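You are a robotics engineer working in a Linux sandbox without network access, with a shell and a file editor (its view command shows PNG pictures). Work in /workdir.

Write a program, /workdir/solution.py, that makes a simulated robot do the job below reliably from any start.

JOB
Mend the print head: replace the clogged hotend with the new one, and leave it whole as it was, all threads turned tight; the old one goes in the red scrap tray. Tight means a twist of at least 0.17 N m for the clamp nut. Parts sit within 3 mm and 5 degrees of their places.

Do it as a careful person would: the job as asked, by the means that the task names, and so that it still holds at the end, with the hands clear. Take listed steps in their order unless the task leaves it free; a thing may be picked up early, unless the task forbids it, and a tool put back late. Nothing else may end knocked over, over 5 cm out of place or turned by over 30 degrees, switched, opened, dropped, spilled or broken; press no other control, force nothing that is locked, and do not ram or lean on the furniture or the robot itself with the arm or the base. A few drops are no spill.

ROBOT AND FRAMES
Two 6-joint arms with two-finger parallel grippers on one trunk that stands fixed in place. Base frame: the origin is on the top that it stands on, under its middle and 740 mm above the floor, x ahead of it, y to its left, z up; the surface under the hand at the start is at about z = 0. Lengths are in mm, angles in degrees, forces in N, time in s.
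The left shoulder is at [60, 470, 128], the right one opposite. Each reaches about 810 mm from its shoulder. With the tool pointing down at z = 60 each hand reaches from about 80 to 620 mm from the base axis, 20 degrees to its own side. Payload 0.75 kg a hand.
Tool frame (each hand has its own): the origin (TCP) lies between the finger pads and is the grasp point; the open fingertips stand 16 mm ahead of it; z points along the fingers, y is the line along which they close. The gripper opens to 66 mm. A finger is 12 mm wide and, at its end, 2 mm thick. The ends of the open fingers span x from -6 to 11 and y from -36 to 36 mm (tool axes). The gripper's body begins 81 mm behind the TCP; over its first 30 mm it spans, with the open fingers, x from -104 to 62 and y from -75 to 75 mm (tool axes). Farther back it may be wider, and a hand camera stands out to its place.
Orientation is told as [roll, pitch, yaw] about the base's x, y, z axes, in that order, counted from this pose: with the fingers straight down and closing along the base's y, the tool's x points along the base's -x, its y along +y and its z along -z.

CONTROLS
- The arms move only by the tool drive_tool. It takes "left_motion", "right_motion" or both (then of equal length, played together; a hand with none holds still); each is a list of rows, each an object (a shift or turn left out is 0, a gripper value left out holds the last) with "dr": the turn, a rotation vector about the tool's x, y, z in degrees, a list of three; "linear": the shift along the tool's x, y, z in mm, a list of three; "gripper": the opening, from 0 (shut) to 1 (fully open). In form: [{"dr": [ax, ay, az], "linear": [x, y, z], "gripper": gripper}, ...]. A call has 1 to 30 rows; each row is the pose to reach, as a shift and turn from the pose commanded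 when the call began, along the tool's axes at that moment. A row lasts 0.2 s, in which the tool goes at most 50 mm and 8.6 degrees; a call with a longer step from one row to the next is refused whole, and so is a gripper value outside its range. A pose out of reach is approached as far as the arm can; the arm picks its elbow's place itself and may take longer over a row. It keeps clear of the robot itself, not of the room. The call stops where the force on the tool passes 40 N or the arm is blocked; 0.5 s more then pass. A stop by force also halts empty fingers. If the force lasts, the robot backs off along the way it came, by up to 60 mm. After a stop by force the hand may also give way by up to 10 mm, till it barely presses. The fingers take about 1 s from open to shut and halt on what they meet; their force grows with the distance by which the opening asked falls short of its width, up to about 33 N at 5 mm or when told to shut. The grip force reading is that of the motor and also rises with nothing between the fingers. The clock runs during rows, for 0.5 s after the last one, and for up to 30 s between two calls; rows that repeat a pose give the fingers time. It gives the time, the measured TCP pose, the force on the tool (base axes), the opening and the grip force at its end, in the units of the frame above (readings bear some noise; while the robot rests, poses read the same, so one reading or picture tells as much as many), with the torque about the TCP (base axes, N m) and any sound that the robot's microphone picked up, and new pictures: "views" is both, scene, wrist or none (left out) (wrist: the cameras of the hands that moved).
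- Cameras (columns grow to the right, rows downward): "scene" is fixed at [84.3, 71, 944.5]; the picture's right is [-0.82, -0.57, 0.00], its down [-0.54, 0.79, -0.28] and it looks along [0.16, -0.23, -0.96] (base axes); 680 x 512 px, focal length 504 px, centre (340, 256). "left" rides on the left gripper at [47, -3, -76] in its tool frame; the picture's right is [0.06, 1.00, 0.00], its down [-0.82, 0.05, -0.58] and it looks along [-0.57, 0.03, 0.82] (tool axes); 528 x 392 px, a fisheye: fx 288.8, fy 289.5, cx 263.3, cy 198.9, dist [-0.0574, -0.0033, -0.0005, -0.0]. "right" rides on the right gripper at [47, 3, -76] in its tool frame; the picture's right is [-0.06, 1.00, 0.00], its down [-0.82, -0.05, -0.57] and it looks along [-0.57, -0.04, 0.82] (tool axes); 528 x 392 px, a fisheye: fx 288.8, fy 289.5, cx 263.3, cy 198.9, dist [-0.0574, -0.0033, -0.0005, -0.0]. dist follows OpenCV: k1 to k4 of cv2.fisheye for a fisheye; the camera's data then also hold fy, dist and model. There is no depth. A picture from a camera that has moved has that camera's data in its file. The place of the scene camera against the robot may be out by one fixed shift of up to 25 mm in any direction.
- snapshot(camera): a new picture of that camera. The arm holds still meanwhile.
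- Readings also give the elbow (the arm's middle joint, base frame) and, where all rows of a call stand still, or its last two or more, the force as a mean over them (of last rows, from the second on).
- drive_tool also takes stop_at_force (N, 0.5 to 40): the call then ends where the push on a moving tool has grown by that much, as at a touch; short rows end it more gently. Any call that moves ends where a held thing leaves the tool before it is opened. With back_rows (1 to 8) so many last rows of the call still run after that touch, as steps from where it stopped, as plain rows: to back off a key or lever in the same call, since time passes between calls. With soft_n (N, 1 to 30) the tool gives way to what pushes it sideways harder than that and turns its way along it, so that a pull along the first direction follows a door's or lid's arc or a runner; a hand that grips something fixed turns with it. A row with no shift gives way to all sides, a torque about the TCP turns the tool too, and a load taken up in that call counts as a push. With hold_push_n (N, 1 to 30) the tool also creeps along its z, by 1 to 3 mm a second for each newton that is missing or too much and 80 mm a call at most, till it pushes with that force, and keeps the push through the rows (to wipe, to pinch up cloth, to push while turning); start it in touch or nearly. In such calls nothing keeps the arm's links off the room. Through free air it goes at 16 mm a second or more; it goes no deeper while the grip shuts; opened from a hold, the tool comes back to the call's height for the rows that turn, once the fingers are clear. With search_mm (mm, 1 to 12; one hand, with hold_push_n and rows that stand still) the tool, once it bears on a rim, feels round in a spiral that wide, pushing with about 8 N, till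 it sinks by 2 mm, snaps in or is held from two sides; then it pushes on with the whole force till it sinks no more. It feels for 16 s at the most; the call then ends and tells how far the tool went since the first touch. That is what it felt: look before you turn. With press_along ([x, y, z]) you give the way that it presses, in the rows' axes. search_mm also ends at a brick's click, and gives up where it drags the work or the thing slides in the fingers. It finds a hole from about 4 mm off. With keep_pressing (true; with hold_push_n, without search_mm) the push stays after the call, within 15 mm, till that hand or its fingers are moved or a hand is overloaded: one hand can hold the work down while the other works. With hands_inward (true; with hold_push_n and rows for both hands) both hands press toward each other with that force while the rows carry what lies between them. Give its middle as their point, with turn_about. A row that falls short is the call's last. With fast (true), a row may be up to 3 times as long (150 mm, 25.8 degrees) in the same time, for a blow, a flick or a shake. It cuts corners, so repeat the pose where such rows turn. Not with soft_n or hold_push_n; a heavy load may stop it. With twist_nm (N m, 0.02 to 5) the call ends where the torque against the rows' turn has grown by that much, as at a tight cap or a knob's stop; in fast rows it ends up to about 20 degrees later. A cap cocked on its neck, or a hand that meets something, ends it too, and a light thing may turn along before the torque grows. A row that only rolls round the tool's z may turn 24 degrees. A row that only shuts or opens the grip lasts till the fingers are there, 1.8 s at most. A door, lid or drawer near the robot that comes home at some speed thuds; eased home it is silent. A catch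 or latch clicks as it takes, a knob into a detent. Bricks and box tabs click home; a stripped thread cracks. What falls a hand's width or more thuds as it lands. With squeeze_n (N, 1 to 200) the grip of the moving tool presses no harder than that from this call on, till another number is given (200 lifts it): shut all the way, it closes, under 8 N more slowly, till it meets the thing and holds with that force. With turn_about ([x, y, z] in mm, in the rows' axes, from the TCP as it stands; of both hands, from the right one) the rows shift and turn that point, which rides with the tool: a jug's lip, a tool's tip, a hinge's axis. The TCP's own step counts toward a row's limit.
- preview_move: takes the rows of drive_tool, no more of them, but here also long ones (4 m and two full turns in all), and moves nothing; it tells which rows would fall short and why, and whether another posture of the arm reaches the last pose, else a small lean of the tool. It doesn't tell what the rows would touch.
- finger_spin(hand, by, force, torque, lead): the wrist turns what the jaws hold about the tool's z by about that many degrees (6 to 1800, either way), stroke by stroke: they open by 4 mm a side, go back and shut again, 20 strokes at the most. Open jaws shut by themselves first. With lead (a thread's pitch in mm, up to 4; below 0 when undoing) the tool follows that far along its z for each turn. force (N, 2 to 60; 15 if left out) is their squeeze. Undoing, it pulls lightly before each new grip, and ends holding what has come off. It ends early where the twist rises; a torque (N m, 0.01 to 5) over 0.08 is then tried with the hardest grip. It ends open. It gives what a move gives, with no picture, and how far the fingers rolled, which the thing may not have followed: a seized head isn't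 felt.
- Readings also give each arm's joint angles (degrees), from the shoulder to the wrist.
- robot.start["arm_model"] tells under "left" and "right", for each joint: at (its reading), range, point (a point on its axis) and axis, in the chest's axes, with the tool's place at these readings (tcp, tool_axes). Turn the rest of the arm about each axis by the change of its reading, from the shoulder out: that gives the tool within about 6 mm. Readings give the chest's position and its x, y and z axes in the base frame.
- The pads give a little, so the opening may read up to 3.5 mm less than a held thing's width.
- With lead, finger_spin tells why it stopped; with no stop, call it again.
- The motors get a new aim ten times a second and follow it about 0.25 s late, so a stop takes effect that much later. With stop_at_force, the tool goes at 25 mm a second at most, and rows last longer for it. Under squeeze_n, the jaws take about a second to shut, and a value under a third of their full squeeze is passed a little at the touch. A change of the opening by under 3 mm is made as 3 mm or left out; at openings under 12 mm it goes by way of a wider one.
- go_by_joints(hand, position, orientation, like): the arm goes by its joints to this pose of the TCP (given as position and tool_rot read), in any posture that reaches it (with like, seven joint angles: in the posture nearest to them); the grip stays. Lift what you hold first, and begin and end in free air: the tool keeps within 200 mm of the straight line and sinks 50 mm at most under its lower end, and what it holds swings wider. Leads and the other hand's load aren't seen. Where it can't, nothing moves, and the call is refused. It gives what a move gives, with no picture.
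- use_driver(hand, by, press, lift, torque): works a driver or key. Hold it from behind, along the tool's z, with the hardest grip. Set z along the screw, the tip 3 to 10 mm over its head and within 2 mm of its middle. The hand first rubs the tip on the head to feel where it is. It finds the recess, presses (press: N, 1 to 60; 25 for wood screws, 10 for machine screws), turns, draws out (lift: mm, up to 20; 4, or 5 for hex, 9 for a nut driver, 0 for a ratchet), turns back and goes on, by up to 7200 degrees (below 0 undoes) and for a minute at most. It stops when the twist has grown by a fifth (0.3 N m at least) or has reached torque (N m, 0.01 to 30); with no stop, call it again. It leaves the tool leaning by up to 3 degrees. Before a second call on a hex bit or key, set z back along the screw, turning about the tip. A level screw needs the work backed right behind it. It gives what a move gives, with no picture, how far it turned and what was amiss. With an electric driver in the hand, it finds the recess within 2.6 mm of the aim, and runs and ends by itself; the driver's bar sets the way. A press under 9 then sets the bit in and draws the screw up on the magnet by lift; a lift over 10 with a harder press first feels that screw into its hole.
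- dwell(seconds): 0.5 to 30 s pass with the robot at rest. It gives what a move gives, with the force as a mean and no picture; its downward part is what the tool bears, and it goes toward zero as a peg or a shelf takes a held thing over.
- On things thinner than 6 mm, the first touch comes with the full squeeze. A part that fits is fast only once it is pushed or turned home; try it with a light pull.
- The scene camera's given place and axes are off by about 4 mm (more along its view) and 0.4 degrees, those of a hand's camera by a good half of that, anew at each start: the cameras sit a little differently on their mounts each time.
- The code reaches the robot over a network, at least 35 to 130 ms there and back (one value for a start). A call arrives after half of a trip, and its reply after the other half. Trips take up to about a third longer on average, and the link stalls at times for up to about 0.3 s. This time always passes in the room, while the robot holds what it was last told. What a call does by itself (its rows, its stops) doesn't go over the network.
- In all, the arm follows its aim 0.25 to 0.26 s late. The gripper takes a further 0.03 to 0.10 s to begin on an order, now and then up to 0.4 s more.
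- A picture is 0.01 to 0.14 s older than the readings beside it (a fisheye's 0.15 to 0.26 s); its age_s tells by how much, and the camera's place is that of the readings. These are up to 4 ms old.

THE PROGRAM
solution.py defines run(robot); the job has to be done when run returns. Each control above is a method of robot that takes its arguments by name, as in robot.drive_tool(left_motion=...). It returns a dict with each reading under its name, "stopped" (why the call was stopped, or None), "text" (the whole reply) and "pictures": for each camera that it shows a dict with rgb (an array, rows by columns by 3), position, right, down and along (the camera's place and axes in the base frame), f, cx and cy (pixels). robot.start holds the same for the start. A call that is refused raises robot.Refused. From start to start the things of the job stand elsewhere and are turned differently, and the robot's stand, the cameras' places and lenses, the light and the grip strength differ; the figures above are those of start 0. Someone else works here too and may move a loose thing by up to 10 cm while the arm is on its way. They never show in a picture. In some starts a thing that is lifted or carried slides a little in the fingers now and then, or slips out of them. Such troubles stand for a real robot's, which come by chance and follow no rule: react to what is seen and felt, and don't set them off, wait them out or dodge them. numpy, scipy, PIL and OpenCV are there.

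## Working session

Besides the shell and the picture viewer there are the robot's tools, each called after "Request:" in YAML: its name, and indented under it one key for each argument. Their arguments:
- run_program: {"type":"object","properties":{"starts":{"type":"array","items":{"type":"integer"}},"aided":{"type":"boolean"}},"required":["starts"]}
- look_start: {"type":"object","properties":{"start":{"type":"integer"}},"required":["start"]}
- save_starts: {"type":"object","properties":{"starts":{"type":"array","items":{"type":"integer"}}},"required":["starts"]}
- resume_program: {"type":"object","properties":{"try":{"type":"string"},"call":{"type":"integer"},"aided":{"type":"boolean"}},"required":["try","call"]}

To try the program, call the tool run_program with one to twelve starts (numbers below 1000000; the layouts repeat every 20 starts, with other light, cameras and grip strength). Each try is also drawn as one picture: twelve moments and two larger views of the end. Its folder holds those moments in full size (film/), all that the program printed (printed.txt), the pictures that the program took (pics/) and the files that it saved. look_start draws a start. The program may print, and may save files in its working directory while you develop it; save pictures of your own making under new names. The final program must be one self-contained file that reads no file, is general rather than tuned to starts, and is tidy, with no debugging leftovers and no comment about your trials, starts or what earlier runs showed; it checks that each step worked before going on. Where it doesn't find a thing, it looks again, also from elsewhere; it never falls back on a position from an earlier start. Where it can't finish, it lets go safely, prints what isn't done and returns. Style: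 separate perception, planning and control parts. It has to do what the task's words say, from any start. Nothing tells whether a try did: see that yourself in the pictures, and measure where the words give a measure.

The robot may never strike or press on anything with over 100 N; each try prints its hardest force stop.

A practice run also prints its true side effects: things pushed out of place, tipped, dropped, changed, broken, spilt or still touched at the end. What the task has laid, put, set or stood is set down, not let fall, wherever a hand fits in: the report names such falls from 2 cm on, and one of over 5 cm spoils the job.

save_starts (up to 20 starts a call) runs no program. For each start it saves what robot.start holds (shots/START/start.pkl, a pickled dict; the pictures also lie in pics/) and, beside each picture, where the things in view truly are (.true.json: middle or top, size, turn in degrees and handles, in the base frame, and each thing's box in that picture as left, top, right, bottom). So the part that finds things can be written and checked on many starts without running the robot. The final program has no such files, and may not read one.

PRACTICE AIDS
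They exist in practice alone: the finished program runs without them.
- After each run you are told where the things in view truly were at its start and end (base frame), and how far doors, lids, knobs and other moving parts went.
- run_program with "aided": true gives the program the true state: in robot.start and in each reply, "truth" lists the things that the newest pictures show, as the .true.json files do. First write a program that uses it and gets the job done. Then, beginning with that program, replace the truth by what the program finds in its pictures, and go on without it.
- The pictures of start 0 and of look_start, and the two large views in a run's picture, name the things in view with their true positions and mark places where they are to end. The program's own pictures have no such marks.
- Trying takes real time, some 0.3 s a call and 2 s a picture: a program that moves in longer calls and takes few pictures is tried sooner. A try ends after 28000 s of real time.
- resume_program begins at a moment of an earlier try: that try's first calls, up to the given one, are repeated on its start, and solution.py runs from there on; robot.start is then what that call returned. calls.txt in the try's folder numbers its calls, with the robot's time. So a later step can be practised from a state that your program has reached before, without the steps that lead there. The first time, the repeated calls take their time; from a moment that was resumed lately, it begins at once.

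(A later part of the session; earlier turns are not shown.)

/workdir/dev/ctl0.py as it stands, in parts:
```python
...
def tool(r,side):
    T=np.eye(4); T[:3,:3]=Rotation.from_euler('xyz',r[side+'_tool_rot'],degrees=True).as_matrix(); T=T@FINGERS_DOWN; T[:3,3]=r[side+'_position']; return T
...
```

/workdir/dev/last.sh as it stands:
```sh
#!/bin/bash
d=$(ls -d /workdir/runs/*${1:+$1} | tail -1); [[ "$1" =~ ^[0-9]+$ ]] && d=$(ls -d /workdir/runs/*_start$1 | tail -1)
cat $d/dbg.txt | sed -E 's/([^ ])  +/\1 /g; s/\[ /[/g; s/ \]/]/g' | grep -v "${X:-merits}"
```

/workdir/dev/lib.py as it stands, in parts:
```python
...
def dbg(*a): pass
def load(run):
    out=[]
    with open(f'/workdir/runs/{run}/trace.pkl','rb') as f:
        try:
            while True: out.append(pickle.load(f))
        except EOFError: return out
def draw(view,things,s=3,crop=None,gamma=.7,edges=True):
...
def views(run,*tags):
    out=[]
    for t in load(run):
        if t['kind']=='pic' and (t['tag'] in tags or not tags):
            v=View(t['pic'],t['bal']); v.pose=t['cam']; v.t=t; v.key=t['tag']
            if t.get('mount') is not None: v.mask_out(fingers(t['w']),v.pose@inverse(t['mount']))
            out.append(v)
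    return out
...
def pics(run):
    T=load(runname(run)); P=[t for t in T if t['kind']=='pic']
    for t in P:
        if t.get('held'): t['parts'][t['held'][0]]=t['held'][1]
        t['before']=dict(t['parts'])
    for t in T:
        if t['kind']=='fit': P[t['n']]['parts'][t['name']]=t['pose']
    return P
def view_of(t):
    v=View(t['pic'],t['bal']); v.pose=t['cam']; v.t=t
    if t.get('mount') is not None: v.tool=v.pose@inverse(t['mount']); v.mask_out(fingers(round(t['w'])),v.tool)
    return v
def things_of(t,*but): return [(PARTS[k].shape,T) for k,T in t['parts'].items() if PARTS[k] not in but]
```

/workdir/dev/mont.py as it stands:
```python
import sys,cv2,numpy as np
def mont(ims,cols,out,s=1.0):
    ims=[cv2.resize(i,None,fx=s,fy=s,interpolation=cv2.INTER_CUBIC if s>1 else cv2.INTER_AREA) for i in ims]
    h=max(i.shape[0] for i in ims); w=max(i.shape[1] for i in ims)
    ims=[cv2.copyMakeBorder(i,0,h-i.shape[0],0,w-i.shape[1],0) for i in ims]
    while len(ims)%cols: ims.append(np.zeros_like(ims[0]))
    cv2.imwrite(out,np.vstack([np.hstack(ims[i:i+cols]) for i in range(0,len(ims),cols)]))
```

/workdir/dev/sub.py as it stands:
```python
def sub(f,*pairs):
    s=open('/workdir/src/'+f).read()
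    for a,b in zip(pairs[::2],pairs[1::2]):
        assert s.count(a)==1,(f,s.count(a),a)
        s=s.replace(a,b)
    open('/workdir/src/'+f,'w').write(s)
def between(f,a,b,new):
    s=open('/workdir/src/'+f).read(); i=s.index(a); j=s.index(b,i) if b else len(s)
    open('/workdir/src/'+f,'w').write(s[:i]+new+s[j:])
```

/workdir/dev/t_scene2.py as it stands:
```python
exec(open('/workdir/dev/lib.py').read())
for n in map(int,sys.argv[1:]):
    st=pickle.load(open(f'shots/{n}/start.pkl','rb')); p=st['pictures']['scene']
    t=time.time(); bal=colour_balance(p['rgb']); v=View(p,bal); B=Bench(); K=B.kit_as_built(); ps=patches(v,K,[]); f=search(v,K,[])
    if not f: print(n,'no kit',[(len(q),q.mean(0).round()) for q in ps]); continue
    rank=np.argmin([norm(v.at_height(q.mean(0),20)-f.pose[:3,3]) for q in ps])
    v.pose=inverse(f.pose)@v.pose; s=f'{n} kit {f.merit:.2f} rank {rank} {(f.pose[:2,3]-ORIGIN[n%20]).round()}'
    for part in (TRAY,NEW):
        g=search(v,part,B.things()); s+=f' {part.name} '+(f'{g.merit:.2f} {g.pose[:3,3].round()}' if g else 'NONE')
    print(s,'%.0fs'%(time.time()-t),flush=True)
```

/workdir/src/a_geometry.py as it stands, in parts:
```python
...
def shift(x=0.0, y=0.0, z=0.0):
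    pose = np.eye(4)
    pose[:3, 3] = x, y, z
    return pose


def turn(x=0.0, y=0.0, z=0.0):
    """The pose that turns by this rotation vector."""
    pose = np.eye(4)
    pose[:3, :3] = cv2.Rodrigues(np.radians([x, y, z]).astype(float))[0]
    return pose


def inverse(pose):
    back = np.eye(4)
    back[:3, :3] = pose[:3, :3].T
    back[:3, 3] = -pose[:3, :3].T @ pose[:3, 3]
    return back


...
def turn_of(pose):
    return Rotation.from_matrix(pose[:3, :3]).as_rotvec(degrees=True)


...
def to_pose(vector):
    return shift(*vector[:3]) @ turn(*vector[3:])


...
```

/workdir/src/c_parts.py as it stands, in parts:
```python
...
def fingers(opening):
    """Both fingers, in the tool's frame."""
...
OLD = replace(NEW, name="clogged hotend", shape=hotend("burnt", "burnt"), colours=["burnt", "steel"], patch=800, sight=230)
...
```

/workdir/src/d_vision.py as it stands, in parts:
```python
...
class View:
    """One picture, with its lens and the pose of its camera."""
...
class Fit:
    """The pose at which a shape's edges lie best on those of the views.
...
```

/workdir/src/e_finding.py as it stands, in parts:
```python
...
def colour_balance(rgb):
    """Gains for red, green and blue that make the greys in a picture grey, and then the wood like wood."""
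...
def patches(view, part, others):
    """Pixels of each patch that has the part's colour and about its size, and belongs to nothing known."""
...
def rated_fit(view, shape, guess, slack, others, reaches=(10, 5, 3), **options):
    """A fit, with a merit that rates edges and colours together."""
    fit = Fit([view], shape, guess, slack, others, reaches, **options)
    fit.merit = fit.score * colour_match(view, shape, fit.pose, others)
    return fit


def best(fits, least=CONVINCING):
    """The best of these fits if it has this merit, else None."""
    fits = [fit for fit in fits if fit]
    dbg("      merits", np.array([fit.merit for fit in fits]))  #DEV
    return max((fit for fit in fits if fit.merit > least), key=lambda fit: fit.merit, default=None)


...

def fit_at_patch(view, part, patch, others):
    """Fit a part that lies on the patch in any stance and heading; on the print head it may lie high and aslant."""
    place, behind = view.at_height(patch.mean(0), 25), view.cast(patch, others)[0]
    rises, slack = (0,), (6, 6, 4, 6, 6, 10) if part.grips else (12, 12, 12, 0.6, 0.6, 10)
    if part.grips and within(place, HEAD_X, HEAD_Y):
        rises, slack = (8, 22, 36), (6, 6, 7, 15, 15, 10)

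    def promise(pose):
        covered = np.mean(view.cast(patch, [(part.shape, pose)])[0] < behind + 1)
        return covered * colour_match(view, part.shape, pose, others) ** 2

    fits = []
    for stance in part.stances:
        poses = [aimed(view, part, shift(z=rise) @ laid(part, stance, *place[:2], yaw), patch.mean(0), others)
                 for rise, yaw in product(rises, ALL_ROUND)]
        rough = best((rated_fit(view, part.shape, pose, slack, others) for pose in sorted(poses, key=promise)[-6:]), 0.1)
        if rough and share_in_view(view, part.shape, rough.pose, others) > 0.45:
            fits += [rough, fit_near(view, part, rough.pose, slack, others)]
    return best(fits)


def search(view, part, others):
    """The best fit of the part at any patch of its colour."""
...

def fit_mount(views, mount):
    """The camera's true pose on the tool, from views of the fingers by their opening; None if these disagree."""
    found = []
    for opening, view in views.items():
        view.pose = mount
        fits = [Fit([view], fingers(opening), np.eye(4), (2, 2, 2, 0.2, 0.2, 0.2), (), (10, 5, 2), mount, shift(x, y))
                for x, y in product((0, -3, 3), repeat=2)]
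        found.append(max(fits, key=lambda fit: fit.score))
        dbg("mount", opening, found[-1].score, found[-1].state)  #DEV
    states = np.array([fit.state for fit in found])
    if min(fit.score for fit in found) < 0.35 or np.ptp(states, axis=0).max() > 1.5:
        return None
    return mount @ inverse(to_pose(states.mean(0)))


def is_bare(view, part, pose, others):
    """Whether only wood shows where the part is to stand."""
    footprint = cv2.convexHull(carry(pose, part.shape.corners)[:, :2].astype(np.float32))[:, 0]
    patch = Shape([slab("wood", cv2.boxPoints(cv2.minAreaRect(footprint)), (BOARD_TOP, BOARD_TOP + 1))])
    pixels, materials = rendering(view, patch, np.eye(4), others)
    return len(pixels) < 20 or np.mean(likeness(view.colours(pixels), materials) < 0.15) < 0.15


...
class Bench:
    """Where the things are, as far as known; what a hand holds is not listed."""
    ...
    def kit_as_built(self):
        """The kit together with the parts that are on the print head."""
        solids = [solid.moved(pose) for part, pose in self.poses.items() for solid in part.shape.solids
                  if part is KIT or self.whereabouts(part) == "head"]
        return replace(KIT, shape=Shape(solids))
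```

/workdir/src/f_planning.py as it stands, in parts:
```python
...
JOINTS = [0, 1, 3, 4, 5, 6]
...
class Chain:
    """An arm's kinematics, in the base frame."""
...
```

```bash
cd /workdir && grep -h mount runs/02[67]*/dbg.txt | cut -c1-80; dev/last.sh 8 | grep -A14 "look left 9" | cut -c1-150; cat > /tmp/t.py <<'EOF'
exec(open('/workdir/dev/lib.py').read())
P=pics('027_start8'); ims=[]
for i in (2,3,4,9):
    t=P[i]; v=view_of(t); v.clear[:]=True
    ims.append(draw(v,things_of(t)+[(fingers(round(t['w'])),v.tool)],s=1.8))
mont(ims,2,'view/a.png')
EOF
python3 /tmp/t.py
```

```text
mount 43.90 0.66 [ 2.08  4.08  0.01  0.05 -0.04  0.07]
mount 66.00 0.67 [ 2.11  4.04  0.34  0.08 -0.06  0.08]
mount 43.90 0.61 [-0.53 -0.52  0.06  0.12  0.    0.06]
mount 66.00 0.62 [-0.53 -0.55  0.28  0.14 -0.01  0.07]
!! 715.90 None stopped in row 7 (right hand): the torque grew by the amount aske
mount 44.00 0.62 [ 1.4  -0.06  0.14 -0.03 -0.   -0.07]
mount 66.00 0.64 [ 1.38 -0.06  0.17 -0.04  0.03 -0.09]
mount 44.00 0.59 [ 0.01 -0.5   0.16  0.15 -0.01 -0.14]
mount 66.00 0.58 [-0.04 -0.51  0.24  0.18  0.   -0.16]
mount 44.00 0.68 [ 1.16  0.98 -3.84  0.23 -0.07 -0.02]
mount 65.90 0.70 [ 1.16  1.11 -4.11  0.28 -0.07 -0.02]
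mount 44.00 0.63 [ 1.29  0.92 -0.16  0.09  0.08 -0.04]
mount 65.90 0.63 [ 1.31  0.96 -0.27  0.12  0.05 -0.03]
!! 670.00 None stopped in row 6 (right hand): the torque grew by the amount aske
mount 44.00 0.69 [ 2.29 -1.08 -0.44  0.17 -0.14  0.17]
mount 65.90 0.70 [ 2.28 -1.01 -0.53  0.2  -0.13  0.22]
mount 44.00 0.61 [ 1.14  0.82 -1.29  0.14  0.09 -0.05]
mount 65.90 0.61 [ 1.12  0.88 -1.44  0.17  0.1  -0.05]
!! 775.90 None stopped in row 7 (right hand): the torque grew by the amount aske
mount 44.00 0.63 [ 1.4  -0.05  0.14 -0.03 -0.   -0.07]
mount 66.00 0.64 [ 1.37 -0.07  0.17 -0.04  0.03 -0.09]
mount 44.00 0.59 [-0.   -0.53  0.18  0.15 -0.   -0.14]
mount 66.00 0.59 [-0.04 -0.5   0.24  0.18  0.   -0.16]
mount 44.10 0.48 [ 4.34  4.95 -8.21 -0.03  0.04 -0.04]
mount 65.90 0.49 [ 3.41  5.22 -8.43  0.01  0.13 -0.2 ]
  look left 9 t 135.10 0.54 107.73 [-0.92 -0.01 1.19 0.08 0.25 -0.07]
   settle 4 [-2.03 0.51 -2.65 0.13 0.18 -0.11]
   lower 9.15 [0.32 -0.19 11.56 -0.27 0.07 -0.] [-1. 0. 8.8]
SETBACK the left fingers did not come down on the motor
SETBACK the repair kit is not in the scene camera's picture
SETBACK the repair kit is not in the scene camera's picture
  scene 10
  spot scrap tray 0.30 18.17 [-9.07 -191.51 3.39 0.02 0.03 0.24]
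  spot new hotend 0.51 40.55 [-35.18 225.13 19.77 -6.35 -6.51 -111.68]
state 12 t 146.80
== TASK take off fan shroud
  look left 11 t 170.80 0.42 237.47 [7.78 11.75 2.09 -0.22 0.06 -1.51]
  look left 12 t 175.90 0.52 329.37 [0.04 -0.83 0.06 -0.16 0.1 -0.02]
  look left 13 t 181.50 0.44 156.10 [6.39 -5.99 5.07 -0.63 0.1 0.93]
  look left 14 t 184.20 0.53 109.35 [-0.61 -0.09 0.99 0.09 0.16 -0.11]
```

View /workdir/view/a.png

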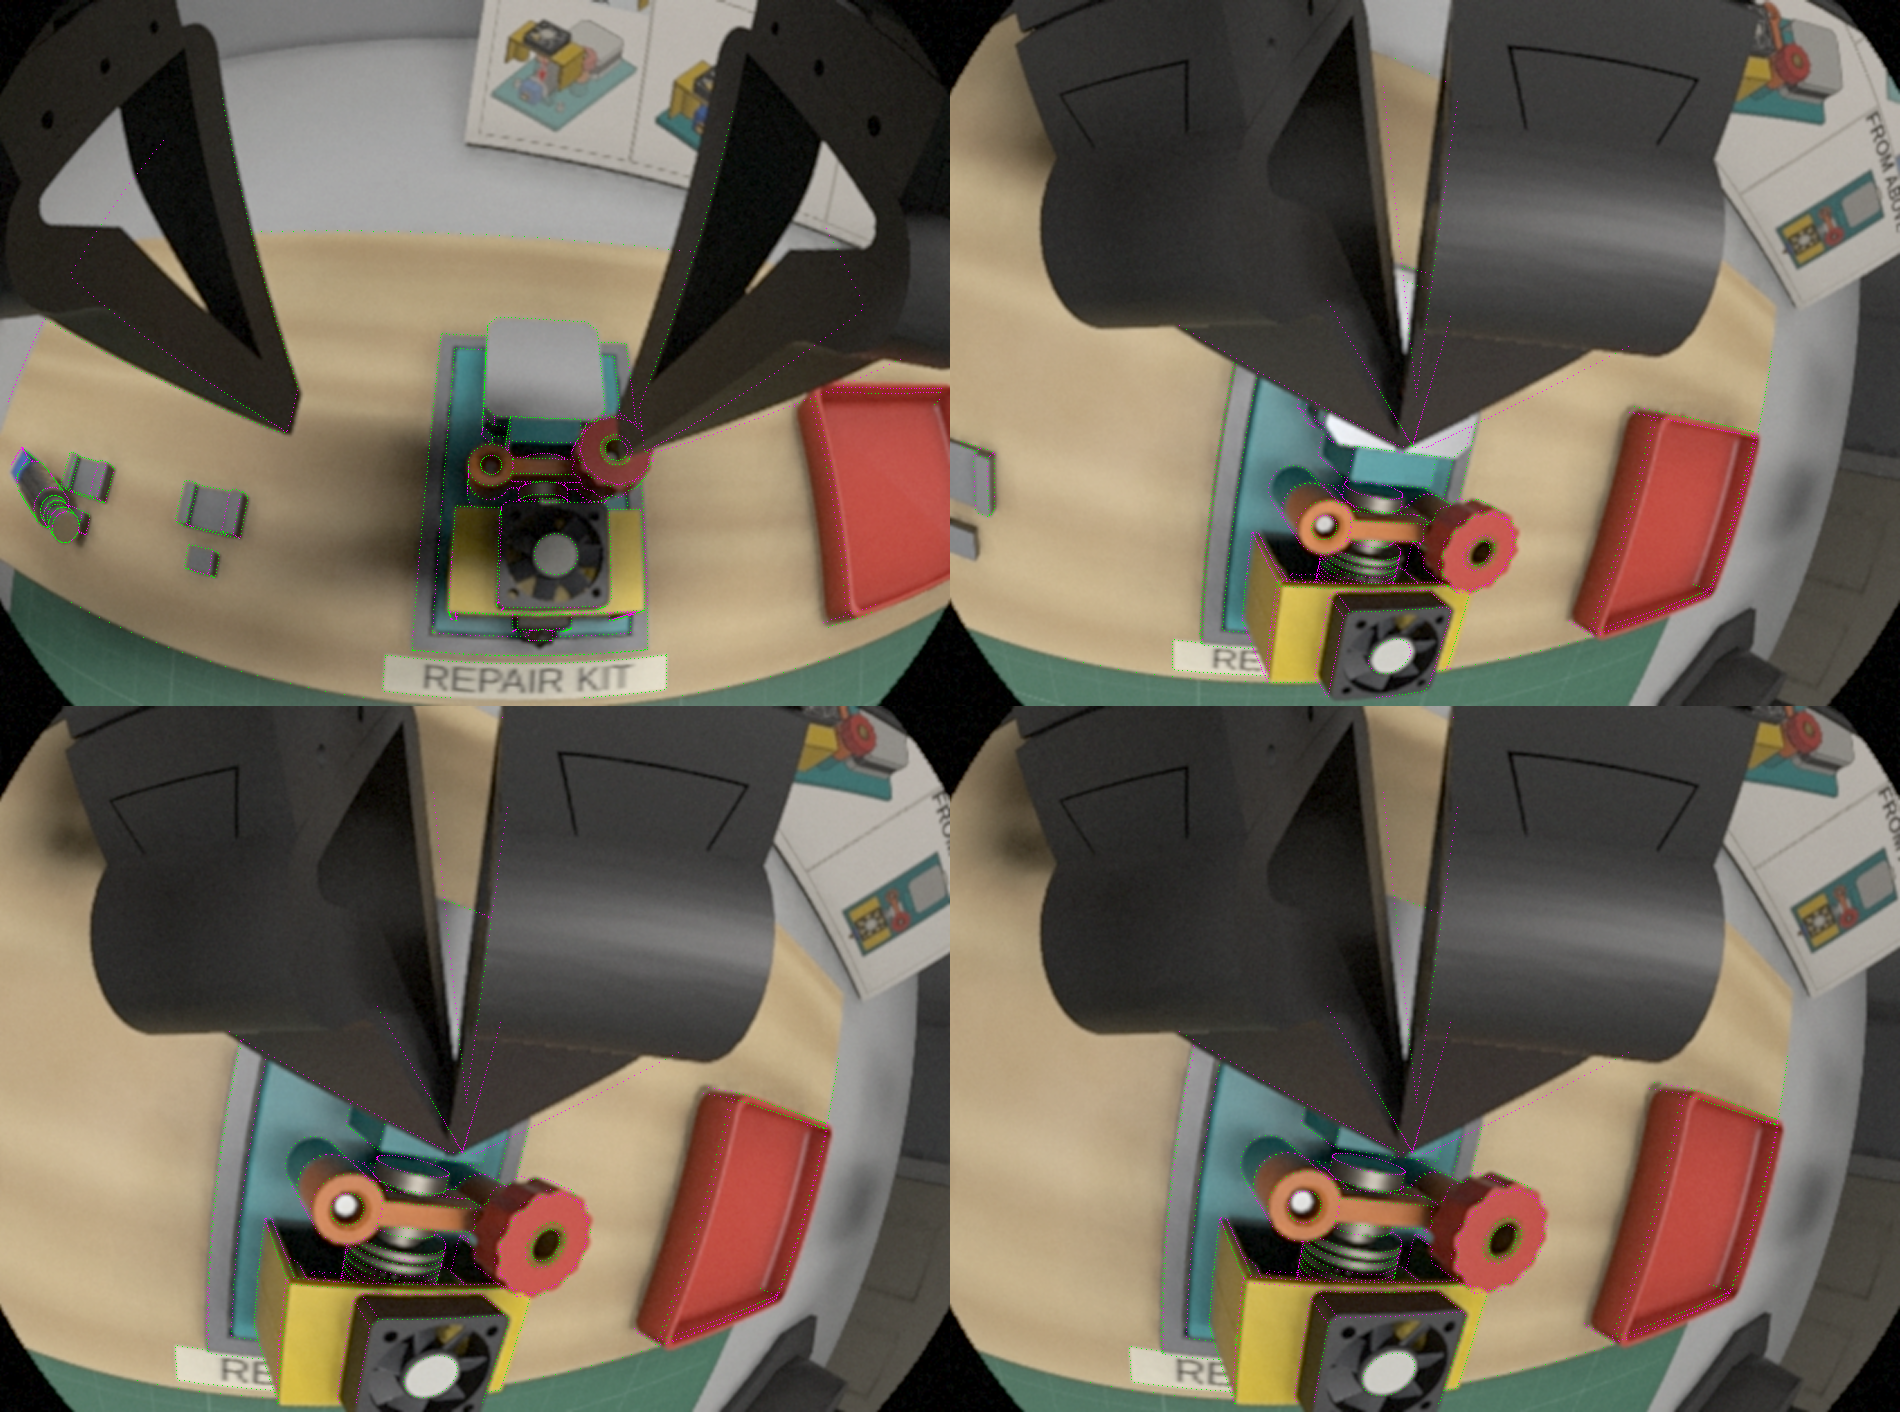

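Request:
save_starts:
  starts: [100,101,102,103,104,105,106,107,108,109,110,111,112,113,114,115,116,117,118,119]

```text
shots/100: start.pkl, pics/000_scene.true.json, pics/000_right.true.json, pics/000_left.true.json
shots/101: start.pkl, pics/000_scene.true.json, pics/000_right.true.json, pics/000_left.true.json
shots/102: start.pkl, pics/000_scene.true.json, pics/000_right.true.json, pics/000_left.true.json
shots/103: start.pkl, pics/000_scene.true.json, pics/000_right.true.json, pics/000_left.true.json
shots/104: start.pkl, pics/000_scene.true.json, pics/000_right.true.json, pics/000_left.true.json
shots/105: start.pkl, pics/000_scene.true.json, pics/000_right.true.json, pics/000_left.true.json
shots/106: start.pkl, pics/000_scene.true.json, pics/000_right.true.json, pics/000_left.true.json
shots/107: start.pkl, pics/000_scene.true.json, pics/000_right.true.json, pics/000_left.true.json
shots/108: start.pkl, pics/000_scene.true.json, pics/000_right.true.json, pics/000_left.true.json
shots/109: start.pkl, pics/000_scene.true.json, pics/000_right.true.json, pics/000_left.true.json
shots/110: start.pkl, pics/000_scene.true.json, pics/000_right.true.json, pics/000_left.true.json
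shots/111: start.pkl, pics/000_scene.true.json, pics/000_right.true.json, pics/000_left.true.json
shots/112: start.pkl, pics/000_scene.true.json, pics/000_right.true.json, pics/000_left.true.json
shots/113: start.pkl, pics/000_scene.true.json, pics/000_right.true.json, pics/000_left.true.json
shots/114: start.pkl, pics/000_scene.true.json, pics/000_right.true.json, pics/000_left.true.json
shots/115: start.pkl, pics/000_scene.true.json, pics/000_right.true.json, pics/000_left.true.json
shots/116: start.pkl, pics/000_scene.true.json, pics/000_right.true.json, pics/000_left.true.json
shots/117: start.pkl, pics/000_scene.true.json, pics/000_right.true.json, pics/000_left.true.json
shots/118: start.pkl, pics/000_scene.true.json, pics/000_right.true.json, pics/000_left.true.json
shots/119: start.pkl, pics/000_scene.true.json, pics/000_right.true.json, pics/000_left.true.json
```

```bash
cd /workdir && cat > /tmp/e.py <<'EOF'
exec(open('/workdir/dev/sub.py').read())
between('e_finding.py','def fit_mount(','def is_bare(','''def fit_fingers(view, opening):
    """Fit the fingers in a view whose camera has about its pose on the tool."""
    def fit_from(starts):
        fits = (Fit([view], fingers(opening), np.eye(4), (3, 3, 3, 0.2, 0.2, 0.2), (), (10, 5, 2), view.pose, start)
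                for start in starts)
        return max(fits, key=lambda fit: fit.score)

    rough = fit_from(shift(*view.pose[:3, :2] @ step) for step in product(range(-9, 10, 3), repeat=2))
    return fit_from(shift(*step) @ rough.pose for step in [np.zeros(3), *2 * np.eye(3), *-2 * np.eye(3)])


def fit_mount(views, mount):
    """The camera's true pose on the tool, from views of the fingers by their opening; None if these disagree."""
    for view in views.values():
        view.pose = mount
    found = [fit_fingers(view, opening) for opening, view in views.items()]
    for fit in found: dbg("mount", fit.score, fit.state)  #DEV
    states = np.array([fit.state for fit in found])
    if min(fit.score for fit in found) < 0.45 or np.ptp(states, axis=0).max() > 0.8:
        return None
    return mount @ inverse(to_pose(states.mean(0)))


''')
sub('e_finding.py','''        rough = best((rated_fit(view, part.shape, pose, slack, others) for pose in sorted(poses, key=promise)[-6:]), 0.1)
''','''        poses = [climb(promise, pose, slack[0]) for pose in sorted(poses, key=promise)[-4:]]
        rough = best((rated_fit(view, part.shape, pose, slack, others) for pose in poses), 0.1)
''','''def fit_at_patch(''','''def climb(rating, pose, stride):
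    """Shift and turn the pose on the level, in shorter and shorter strides, while that raises its rating."""
    top = rating(pose)
    for step, (x, y, yaw) in product(stride / np.array([1, 1.5, 3, 6]), [*np.eye(3), *-np.eye(3)]):
        tried = shift(*pose[:3, 3] + (step * x, step * y, 0)) @ turn(z=0.6 * step * yaw) @ turn(*turn_of(pose))
        if (value := rating(tried)) > top:
            top, pose = value, tried
    return pose


def fit_at_patch(''')
EOF
python3 /tmp/e.py; ls runs/027_start8/pics | sed -n 19,30p | tr '\n' ' '; cat runs/027_start8/pics/006_scene.json | head -c 600; cat >> dev/lib.py <<'EOF'
def rawpic(path):
    p=json.load(open(path+'.json')); p['rgb']=cv2.imread(path+'.png')[...,::-1].copy(); return p
EOF
```

```text
013_left.json 013_left.png 017_left.json 017_left.png 019_left.json 019_left.png 022_left.json 022_left.png 027_left.json 027_left.png 030_left.json 030_left.png {"position": [44.6, -97.5, 973.7], "right": [0.2382, -0.9712, 0.0], "down": [-0.9406, -0.2306, -0.2492], "along": [0.2421, 0.0594, -0.9684], "f": 639.0, "cx": 340.0, "cy": 256.0, "age_s": 0.085}
```

```bash
cd /workdir && cat > dev/t_mount.py <<'EOF'
exec(open('/workdir/dev/lib.py').read())
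def dbg(*a): print(*a)
st=load('027_start8')[0]['start']; ch=Chain(st,'left'); mount=inverse(ch.pose(np.array(st['left_joint angles'])[JOINTS]))@View(st['pictures']['left']).told
vs={}
for o,n in ((44,'017'),(66,'019')):
    p=rawpic(f'runs/027_start8/pics/{n}_left'); vs[o]=View(p,colour_balance(p['rgb']))
t=time.time(); fit_mount(vs,mount); print(time.time()-t)
for n in range(100,120):
    st=pickle.load(open(f'shots/{n}/start.pkl','rb')); s=str(n)
    for side in ('left','right'):
        ch=Chain(st,side); p=st['pictures'][side]; v=View(p,colour_balance(p['rgb'])); v.pose=inverse(ch.pose(np.array(st[side+'_joint angles'])[JOINTS]))@v.told
        f=fit_fingers(v,66); s+=f'  {f.score:.2f} {f.state[:3].round(1)}'
    print(s,flush=True)
EOF
cat > /tmp/t.py <<'EOF'
exec(open('/workdir/dev/lib.py').read())
def dbg(*a): print(*a)
p=rawpic('runs/027_start8/pics/006_scene'); v=View(p,colour_balance(p['rgb'])); t=time.time(); search(v,Bench().kit_as_built(),[]); print(time.time()-t)
EOF
(python3 dev/t_mount.py > /tmp/a.txt & (python3 /tmp/t.py; python3 dev/t_scene2.py $(seq 100 119)) > /tmp/b.txt; wait; cat /tmp/a.txt /tmp/b.txt | grep -v 'merits \[\]')
```

```text
mount 0.6246075576432711 [ 5.94  2.68  0.15  0.02 -0.08  0.08]
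mount 0.6315206883163761 [ 5.96  2.7   0.21  0.06 -0.09  0.14]
2.697263479232788
100  0.69 [0.7 1.1 0.6]  0.81 [0.8 1.1 0.5]
101  0.88 [1.8 0.5 0.8]  0.84 [ 0.2 -0.2  1.4]
102  0.87 [ 4.6  1.8 -0.2]  0.88 [2.3 1.3 5. ]
103  0.90 [1.1 1.3 3.2]  0.87 [ 1.1 -0.8  2.7]
104  0.88 [-0.4 -0.7 -0.1]  0.90 [-0.6 -0.5 -1.9]
105  0.84 [ 0.9 -1.   1.8]  0.85 [1.6 0.2 0.6]
106  0.84 [ 2.9  1.1 -5.7]  0.88 [0.4 0.9 6.2]
107  0.78 [ 2.2  3.1 -3. ]  0.88 [ 1.3  0.6 -3.5]
108  0.85 [1.7 1.9 0.2]  0.87 [ 0.9 -0.2 -5.3]
109  0.85 [-0.7  3.1 -2.9]  0.79 [ 0.6  0.9 -2.3]
110  0.88 [-1.8  0.9  1.9]  0.83 [ 0.1  3.  -5.4]
111  0.87 [ 2.2  2.4 -2.5]  0.86 [-1.3 -1.5  0.3]
112  0.90 [1.4 1.4 2.1]  0.81 [-1.3 -0.6  0.9]
113  0.86 [-1.4  0.5  2.6]  0.86 [2.4 1.2 0.8]
114  0.86 [3.2 0.3 1.3]  0.82 [ 0.4 -0.1 -1.4]
115  0.87 [0.9 1.3 2.3]  0.87 [ 1.4  1.4 -1. ]
116  0.85 [0.7 0.5 3.4]  0.92 [-1.1  1.7  1. ]
117  0.90 [ 0.9 -0.3 -0.6]  0.87 [ 1.1  0.9 -1.1]
118  0.86 [ 2.9 -0.8  3.9]  0.88 [ 1.7 -0.1 -4.7]
119  0.89 [ 3.7  0.6 -0.4]  0.89 [ 1.9 -2.4 -0.4]
      merits [0.03 0.05 0.04 0.05]
      merits [0.04 0.04 0.04 0.04]
      merits [0.16 0.6  0.06 0.05]
      merits [0.59 0.59 0.58 0.6  0.6  0.59 0.6  0.59 0.6 ]
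      merits [0.6 0.6]
      merits [0.6]
      merits [0.6]
5.028756618499756
100 kit 0.43 rank 1 [7. 3.] scrap tray 0.35 [ -11. -191.    7.] new hotend 0.50 [-113.  128.   10.] 12s
101 kit 0.61 rank 3 [ 8. -8.] scrap tray 0.53 [  -9. -191.    7.] new hotend 0.46 [-165.   51.   11.] 9s
102 kit 0.55 rank 1 [-5. -8.] scrap tray 0.49 [ -11. -191.    8.] new hotend 0.57 [-23.  86.  19.] 7s
103 kit 0.54 rank 1 [18. 12.] scrap tray 0.42 [ -11. -191.    6.] new hotend 0.51 [-95.  89.  20.] 7s
104 kit 0.45 rank 1 [-15.   3.] scrap tray NONE new hotend 0.43 [-47. 161.  19.] 7s
105 kit 0.66 rank 1 [-11.   8.] scrap tray 0.66 [  -9. -191.    8.] new hotend 0.58 [-45.  94.  19.] 7s
106 kit 0.58 rank 1 [-2.  2.] scrap tray 0.56 [  -9. -191.    5.] new hotend 0.55 [-58.  79.  10.] 7s
107 kit 0.50 rank 1 [-1. -8.] scrap tray 0.25 [  -9. -190.    2.] new hotend 0.57 [-16.  87.  20.] 7s
108 kit 0.58 rank 1 [15. -6.] scrap tray 0.51 [  -9. -191.    6.] new hotend 0.51 [-34. 225.  20.] 7s
109 kit 0.56 rank 1 [ 10. -11.] scrap tray 0.23 [  -8. -194.    3.] new hotend 0.56 [-50. 215.  20.] 7s
110 kit 0.50 rank 0 [11. -1.] scrap tray 0.54 [ -10. -189.    9.] new hotend 0.48 [-31. 177.  20.] 6s
111 kit 0.60 rank 1 [-9.  0.] scrap tray 0.46 [  -9. -191.    5.] new hotend 0.48 [-97.  77.  10.] 7s
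112 kit 0.53 rank 1 [13. 17.] scrap tray 0.32 [  -9. -191.    4.] new hotend 0.54 [-92. 157.  11.] 7s
113 kit 0.62 rank 3 [-3. 10.] scrap tray 0.52 [  -9. -190.    9.] new hotend 0.53 [-68. 179.  20.] 8s
114 kit 0.53 rank 1 [-10. -11.] scrap tray 0.25 [  -8. -194.    3.] new hotend 0.51 [-21. 197.  19.] 7s
115 kit 0.58 rank 4 [19. 13.] scrap tray 0.54 [  -9. -191.    5.] new hotend 0.55 [  2. 196.  20.] 9s
116 kit 0.58 rank 2 [10. -5.] scrap tray 0.47 [ -11. -191.    6.] new hotend 0.62 [-53. 155.  20.] 8s
117 kit 0.50 rank 1 [-10.   2.] scrap tray 0.25 [ -10. -191.    3.] new hotend 0.56 [-27. 226.  20.] 7s
118 kit 0.45 rank 1 [-14.   3.] scrap tray 0.28 [ -11. -191.    5.] new hotend 0.48 [-134.  121.   10.] 9s
119 kit 0.53 rank 1 [-1. 19.] scrap tray 0.40 [  -9. -191.    5.] new hotend 0.49 [-155.  134.   11.] 7s
```

```bash
cd /workdir && dev/last.sh 6 | grep -A48 "TASK scrap" | head -75 | cut -c1-150;
```

```text
== TASK scrap clogged hotend
reach clogged hotend right [-18.07 0. 42.22 0. -5. 0.] to [-1.82 -190.86 31.6 0. -5. 0.]
  look right 30 t 316.20 0.48 447.76 [-0.63 -0.87 0.55 0.18 -0.06 -0.07]
  spot clogged hotend 0.50 262.09 [-26.27 -0.9 32.25 -2.16 0.43 0.22]
  look right 31 t 320.10 0.55 409.20 [0.33 0.08 0.24 -0.06 -0.05 0.02]
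  spot clogged hotend 0.52 357.69 [-25.75 -0.85 31.5 -2.65 0.14 0.38]
   settle 2 [0.47 0.39 2.94 -0.45 -0.52 0.38]
   settle 4 [-0.05 0.07 0.4 0.46 0.02 -0.64]
  closed clogged hotend 20.50 22.28
   lift 6 [-0.63 -1.28 3.83 -0.2 -0.11 -0.03] [0.1 1.3 -1.8]
   lift 14 [-1.45 -2.78 11.07 -0.7 0.16 -0.21] [-0.1 -1. -3.4]
   lift 22 [-1.81 -2.66 18.36 -0.7 0.25 -0.14] [0.3 0.7 -2.9]
  look right 32 t 333.10 0.57 308.70 [-0.33 0.61 -0.52 0.19 0.09 -0.04]
  load 0.50 293.27 [-0.51 0.18 0.92 -7.81 -0.77 0.71]
  look right 33 t 337.00 no kit
  load 0.43 277.99 [-0.44 0.11 0.61 -3.09 -0.48 0.21]
  spot scrap tray 0.26 47.26 [-7.6 -190.76 7.59 -0.03 0.8 -0.22]
   settle 1 [-1.25 -0.59 1.35 0.5 -0.06 -0.28]
   lower 1.15 [0.73 -0.65 0.86 -1.1 0.26 0.25] [-0.1 -0.5 0.8]
   lower -1.64 [0.63 -0.67 0.47 -1.2 0.25 0.25] [-1.9 -1.7 11.7]
  look right 34 t 349.20 no kit
  spot clogged hotend 0.36 33.19 [-79.11 -330.46 11.43 -5.19 0.04 135.78]
SETBACK the clogged hotend is not where it was expected
  scene 35
  spot scrap tray 0.51 41.15 [-8.94 -190.88 7.55 -0.04 0.87 0.04]
  spot new hotend 0.53 47.52 [-58.73 78.98 18.85 -5.03 -1.58 -10.36]
  spot fan shroud 0.61 105.33 [82.35 -88.88 9.37 1.66 -0.5 0.56]
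  spot hotend clamp 0.45 35.57 [81.8 -179.95 7.74 -0.95 -0.03 0.66]
  spot clamp nut 0.39 31.15 [-0.13 -79.8 10.8 -1.09 0.18 -0.25]
  spot clogged hotend 0.33 24.67 [-82.97 -332.95 11.29 -3.87 1.19 139.07]
state 4 t 357.80
== TASK scrap clogged hotend
  look right 36 t 367.80 0.57 340.07 [-0.79 -4.2 0.86 0.13 0.07 0.26]
  look right 37 t 373.20 0.55 376.17 [0.64 0.58 0.2 -0.31 -0.09 0.04]
reach clogged hotend right [-86.72 -325.66 21.69 9.35 18.2 136.89] to [-1.91 -193.97 32.84 15.99 -4.97 -0.7]
  look right 38 t 379.90 no kit
  NOT SPOTTED clogged hotend
SETBACK the clogged hotend is not where it was expected
  scene 39
  spot scrap tray 0.51 41.15 [-8.94 -190.92 7.59 -0.05 0.93 0.06]
  spot new hotend 0.54 47.91 [-58.68 79.04 18.42 -6.53 -1.53 -10.49]
  spot fan shroud 0.61 105.11 [82.44 -88.69 9.13 2.03 -0.52 0.51]
  spot hotend clamp 0.46 36.39 [81.69 -179.97 7.79 -0.95 0.38 0.65]
  spot clamp nut 0.39 31.25 [-0.23 -79.98 10.9 -1.38 0.67 -0.29]
  look right 40 t 396.30 no kit
  look right 41 t 399.20 0.50 311.53 [0.26 -3.92 -0.62 0.28 0.12 0.28]
  look right 42 t 404.70 no kit
  NOT SPOTTED clogged hotend
  look right 43 t 407.90 no kit
  NOT SPOTTED clogged hotend
  look right 44 t 411.10 no kit
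  NOT SPOTTED clogged hotend
  look right 45 t 414.20 no kit
  NOT SPOTTED clogged hotend
  look right 46 t 419.10 no kit
  NOT SPOTTED clogged hotend
  look right 47 t 426.20 no kit
  NOT SPOTTED clogged hotend
  look right 48 t 430.60 no kit
  NOT SPOTTED clogged hotend
  look right 49 t 436.60 0.41 84.59 [-1.3 -0.08 -0.41 -0.02 -0.13 -0.11]
  NOT SPOTTED clogged hotend
  look right 50 t 442.50 0.64 294.04 [-0.27 -0.37 1.29 0.04 0.01 -0.1]
  NOT SPOTTED clogged hotend
  look right 51 t 447.60 no kit
  NOT SPOTTED clogged hotend
  look right 52 t 452.90 0.56 222.54 [-0.02 -1.43 0.83 -0.06 -0.06 0.22]
  NOT SPOTTED clogged hotend
  look right 53 t 456.40 0.53 191.71 [-0.68 -1.37 0.17 -0.25 -0.01 0.28]
  NOT SPOTTED clogged hotend
  look right 54 t 460.00 no kit
  NOT SPOTTED clogged hotend
  look right 55 t 465.80 no kit
  NOT SPOTTED clogged hotend
  look right 56 t 465.80 no kit
```

```bash
cd /workdir && cat > /tmp/t.py <<'EOF'
exec(open('/workdir/dev/lib.py').read())
P=pics('027_start6'); ims=[]
old=P[34]['before']['clogged hotend']
for i in (33,34,42,43):
    t=P[i]; v=view_of(t)
    if i>33: t['parts']['clogged hotend']=old
    ims.append(draw(v,things_of(t),s=1.8))
    f=rated_fit(v,OLD.shape,t['parts']['clogged hotend'],(4,4,3,5,5,6),things_of(t,OLD)); print(i,f.merit,f.score,f.support,[len(p) for p in patches(v,OLD,things_of(t,OLD))])
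mont(ims,2,'view/a.png')
EOF
python3 /tmp/t.py
```

```text
33 0.42619593381399146 0.5462970687231007 278.16811406368686 [144, 150]
34 0.23656084198726132 0.37934401608997065 155.51658454091438 [149, 120]
42 0.17555179660048803 0.2663293476599944 29.69705078462342 [150]
43 0.1704231123956749 0.25234418625507143 26.986801571506142 [141]
```

View /workdir/view/a.png

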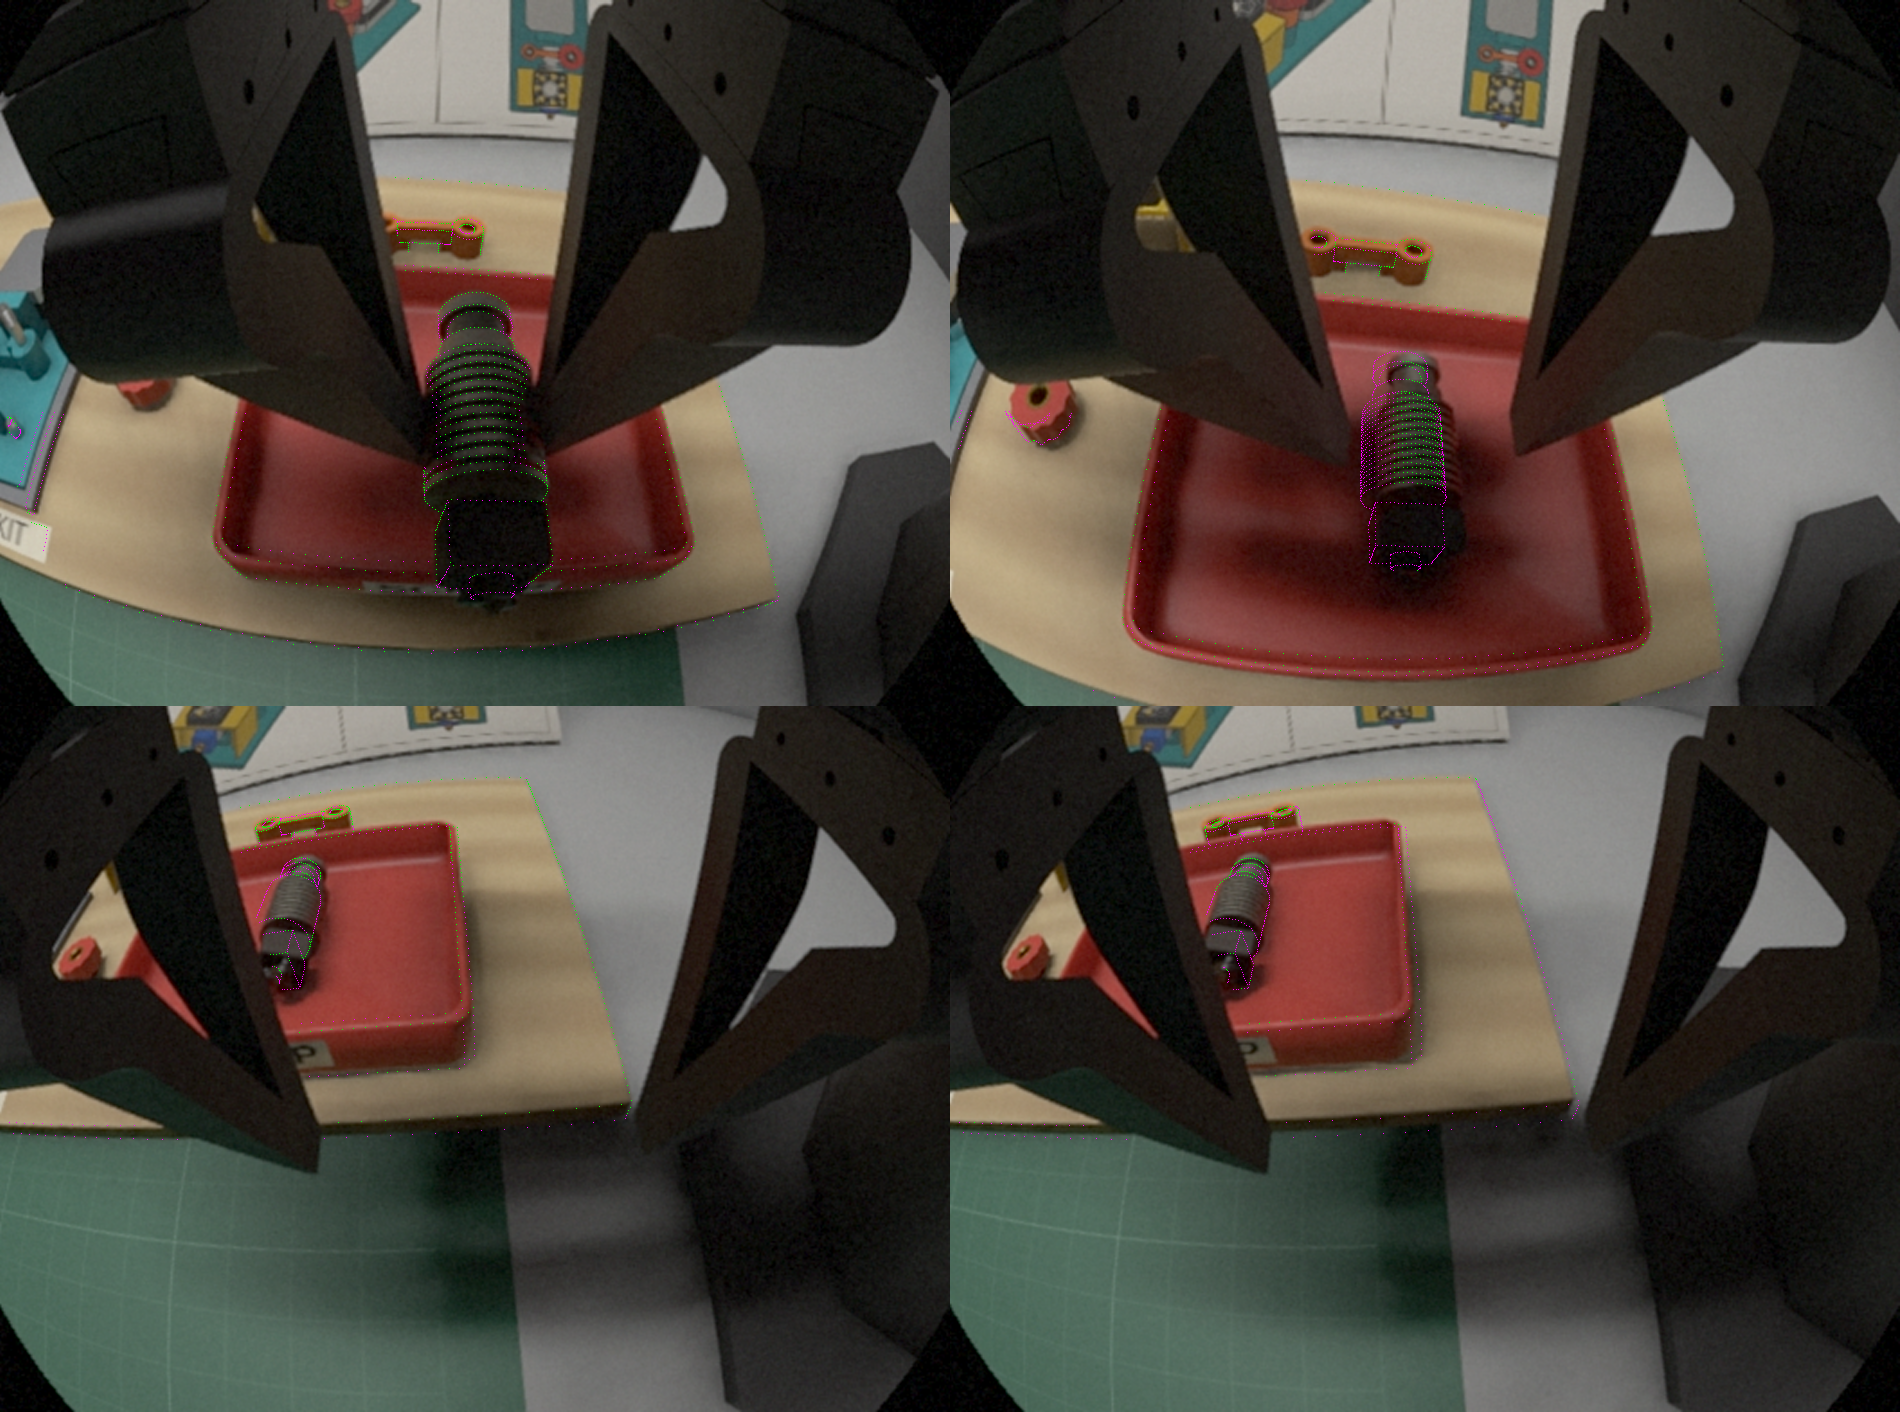

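```bash
cd /workdir && dev/last.sh 6 | grep -B12 -A22 "hand met something" | grep -v "spot [sfhn]\|spot clamp" | cut -c1-140; dev/last.sh 13 | head -34 | cut -c1-140; grep -n -B3 -A3 " 78.8" runs/027_start13/calls.txt | cut -c1-200
```

```text
  look right 82 t 599.20 0.60 190.77 [-0.56 -0.07 0.55 0.66 0.08 -0.15]
  look right 83 t 602.20 0.55 293.57 [0. -0.33 -1.17 -0.33 0.31 -0.2]
  look right 84 t 605.00 0.56 392.12 [0.73 0.91 -0.67 -0.23 0.1 -0.05]
  NOT SPOTTED clogged hotend
  look right 85 t 607.40 0.59 490.65 [-0.29 -0.8 0.79 0.04 -0.04 0.06]
  NOT SPOTTED clogged hotend
  look right 86 t 611.10 no kit
  spot clogged hotend 0.28 38.19 [-110.97 -318.84 10.31 6.95 39.3 172.95]
state 7 t 611.10
== TASK scrap clogged hotend
reach clogged hotend right [-117.05 -315.05 21.44 14.22 26.77 173.8] to [-1.92 -189.37 33.2 -7.99 -4.99 0.35]
SETBACK the right hand met something
  scene 87
  spot clogged hotend 0.26 20.73 [-110.41 -317.31 9.84 7.48 39.99 174.75]
state 8 t 633.60
== TASK scrap clogged hotend
  look right 88 t 642.70 0.61 216.10 [-0.94 -0.88 0.75 0.41 -0.2 0.03]
  look right 89 t 645.60 0.56 346.92 [0.09 -0.15 -0.37 -0.23 0.24 -0.12]
reach clogged hotend right [-116.49 -315.21 21.41 14.97 15.09 177.07] to [38.12 -124.45 33.14 -15.99 -4.97 0.7]
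!! 652.90 None stopped in row 4 (right hand): the force on the tool passed its limit at 59 N (the readings are from after the stop); the com
SETBACK the right arm was stopped: stopped in row 4 (right hand): the force on the tool passed its limit at 59 N (the readings are from afte
  scene 90
  spot clogged hotend 0.28 21.66 [-113.47 -315.55 9.32 -7.71 -41.14 -173.01]
state 9 t 657.40
== TASK scrap clogged hotend
  look right 91 t 666.90 0.56 218.17 [-1.22 -1.18 -0.8 -0.29 -0.07 -0.15]
  scene 0
  spot scrap tray 0.61 45.38 [-9.76 -191.04 6.49 0. -0.01 179.87]
  spot new hotend 0.47 45.35 [-67.97 178.84 18.11 -4.02 2.22 172.99]
state 0 t 6.20
== TASK take off fan shroud
  look left 1 t 20.40 0.49 389.74 [-0.68 15.46 1.9 -1.93 -1.36 -2.37]
mount 44.00 0.69 [2.29 -1.08 -0.44 0.17 -0.14 0.17]
mount 65.90 0.70 [2.28 -1.01 -0.53 0.2 -0.13 0.22]
  look left 2 t 30.10 0.57 382.39 [-1.19 -2.83 -1.22 0.07 -0.21 -0.24]
  look left 3 t 37.90 0.51 126.52 [1.22 0.23 1.77 -0.68 1.4 -0.66]
  look left 4 t 40.60 0.58 103.05 [-0.41 -1.03 1.19 -0.77 0.43 -0.24]
   settle 2 [-0.34 0.22 1.43 0.03 -0.22 -0.18]
   lower 5.06 [-0.39 -0.82 4.79 0.11 0.61 0.22] [-2.7 3.1 3.9]
   lower 2.27 [-0.8 -2.51 4.83 0.03 1.22 0.12] [-2.3 2.7 5.2]
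   push 9 [2.25 -0.1 -0.06 0.09 -0.93 -0.57] [-1. 2.3 8.7]
   push 18 [0.08 0.09 -0.26 0.18 -1.36 -1.06] [-2. 0.5 17.4]
   push 26 [0.02 0.2 -0.21 0.12 -1.66 -1.15] [-2.6 0.7 30.3]
  look right 5 t 51.60 0.39 177.96 [8.68 20.77 0.33 -2.47 -2.97 -7.07]
mount 44.00 0.61 [1.14 0.82 -1.29 0.14 0.09 -0.05]
mount 65.90 0.61 [1.12 0.88 -1.44 0.17 0.1 -0.05]
  look right 6 t 60.50 0.53 375.57 [-4.35 0.36 1.13 0.48 -0.5 0.]
reach fan shroud right [-29.92 0. 49.84 0. -20. 0.] to [81.08 -90. 43.84 0. -20. 0.]
  look right 7 t 66.30 0.56 370.66 [-0.19 2.64 -0.35 0.96 0.2 -0.11]
  spot fan shroud 0.67 261.99 [-30.39 -0.05 14.84 -0.05 -0.44 -0.15]
!! 78.80 None stopped in row 10 (left hand): the force on the tool passed its limit at 43 N (the readings are from after the stop) (hand on 
SETBACK the right arm was stopped: stopped in row 10 (left hand): the force on the tool passed its limit at 43 N (the readings are from afte
  scene 8
  spot scrap tray 0.58 32.05 [-10.55 -191.4 6.72 0.01 -0.01 179.92]
  spot new hotend 0.45 45.91 [-68.14 178.77 17.8 -4.29 3.22 172.82]
state 1 t 92.30
== TASK take off fan shroud
  look left 9 t 103.50 0.51 270.22 [0.97 6.51 -1.11 0.51 -0.65 -0.46]
  look left 10 t 109.50 0.62 382.27 [0.9 -0.98 -1.12 0.15 0.36 0.1]
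  look left 11 t 115.00 0.54 106.75 [0.21 1.18 1.99 -0.41 0.22 -0.1]
42-42 66.3 s snapshot
43-43 70.4 s drive_tool
44-44 76.4 s drive_tool
45:45 78.8 s drive_tool
46-46 80.0 s drive_tool
47-47 82.4 s drive_tool
48-48 85.8 s drive_tool
```

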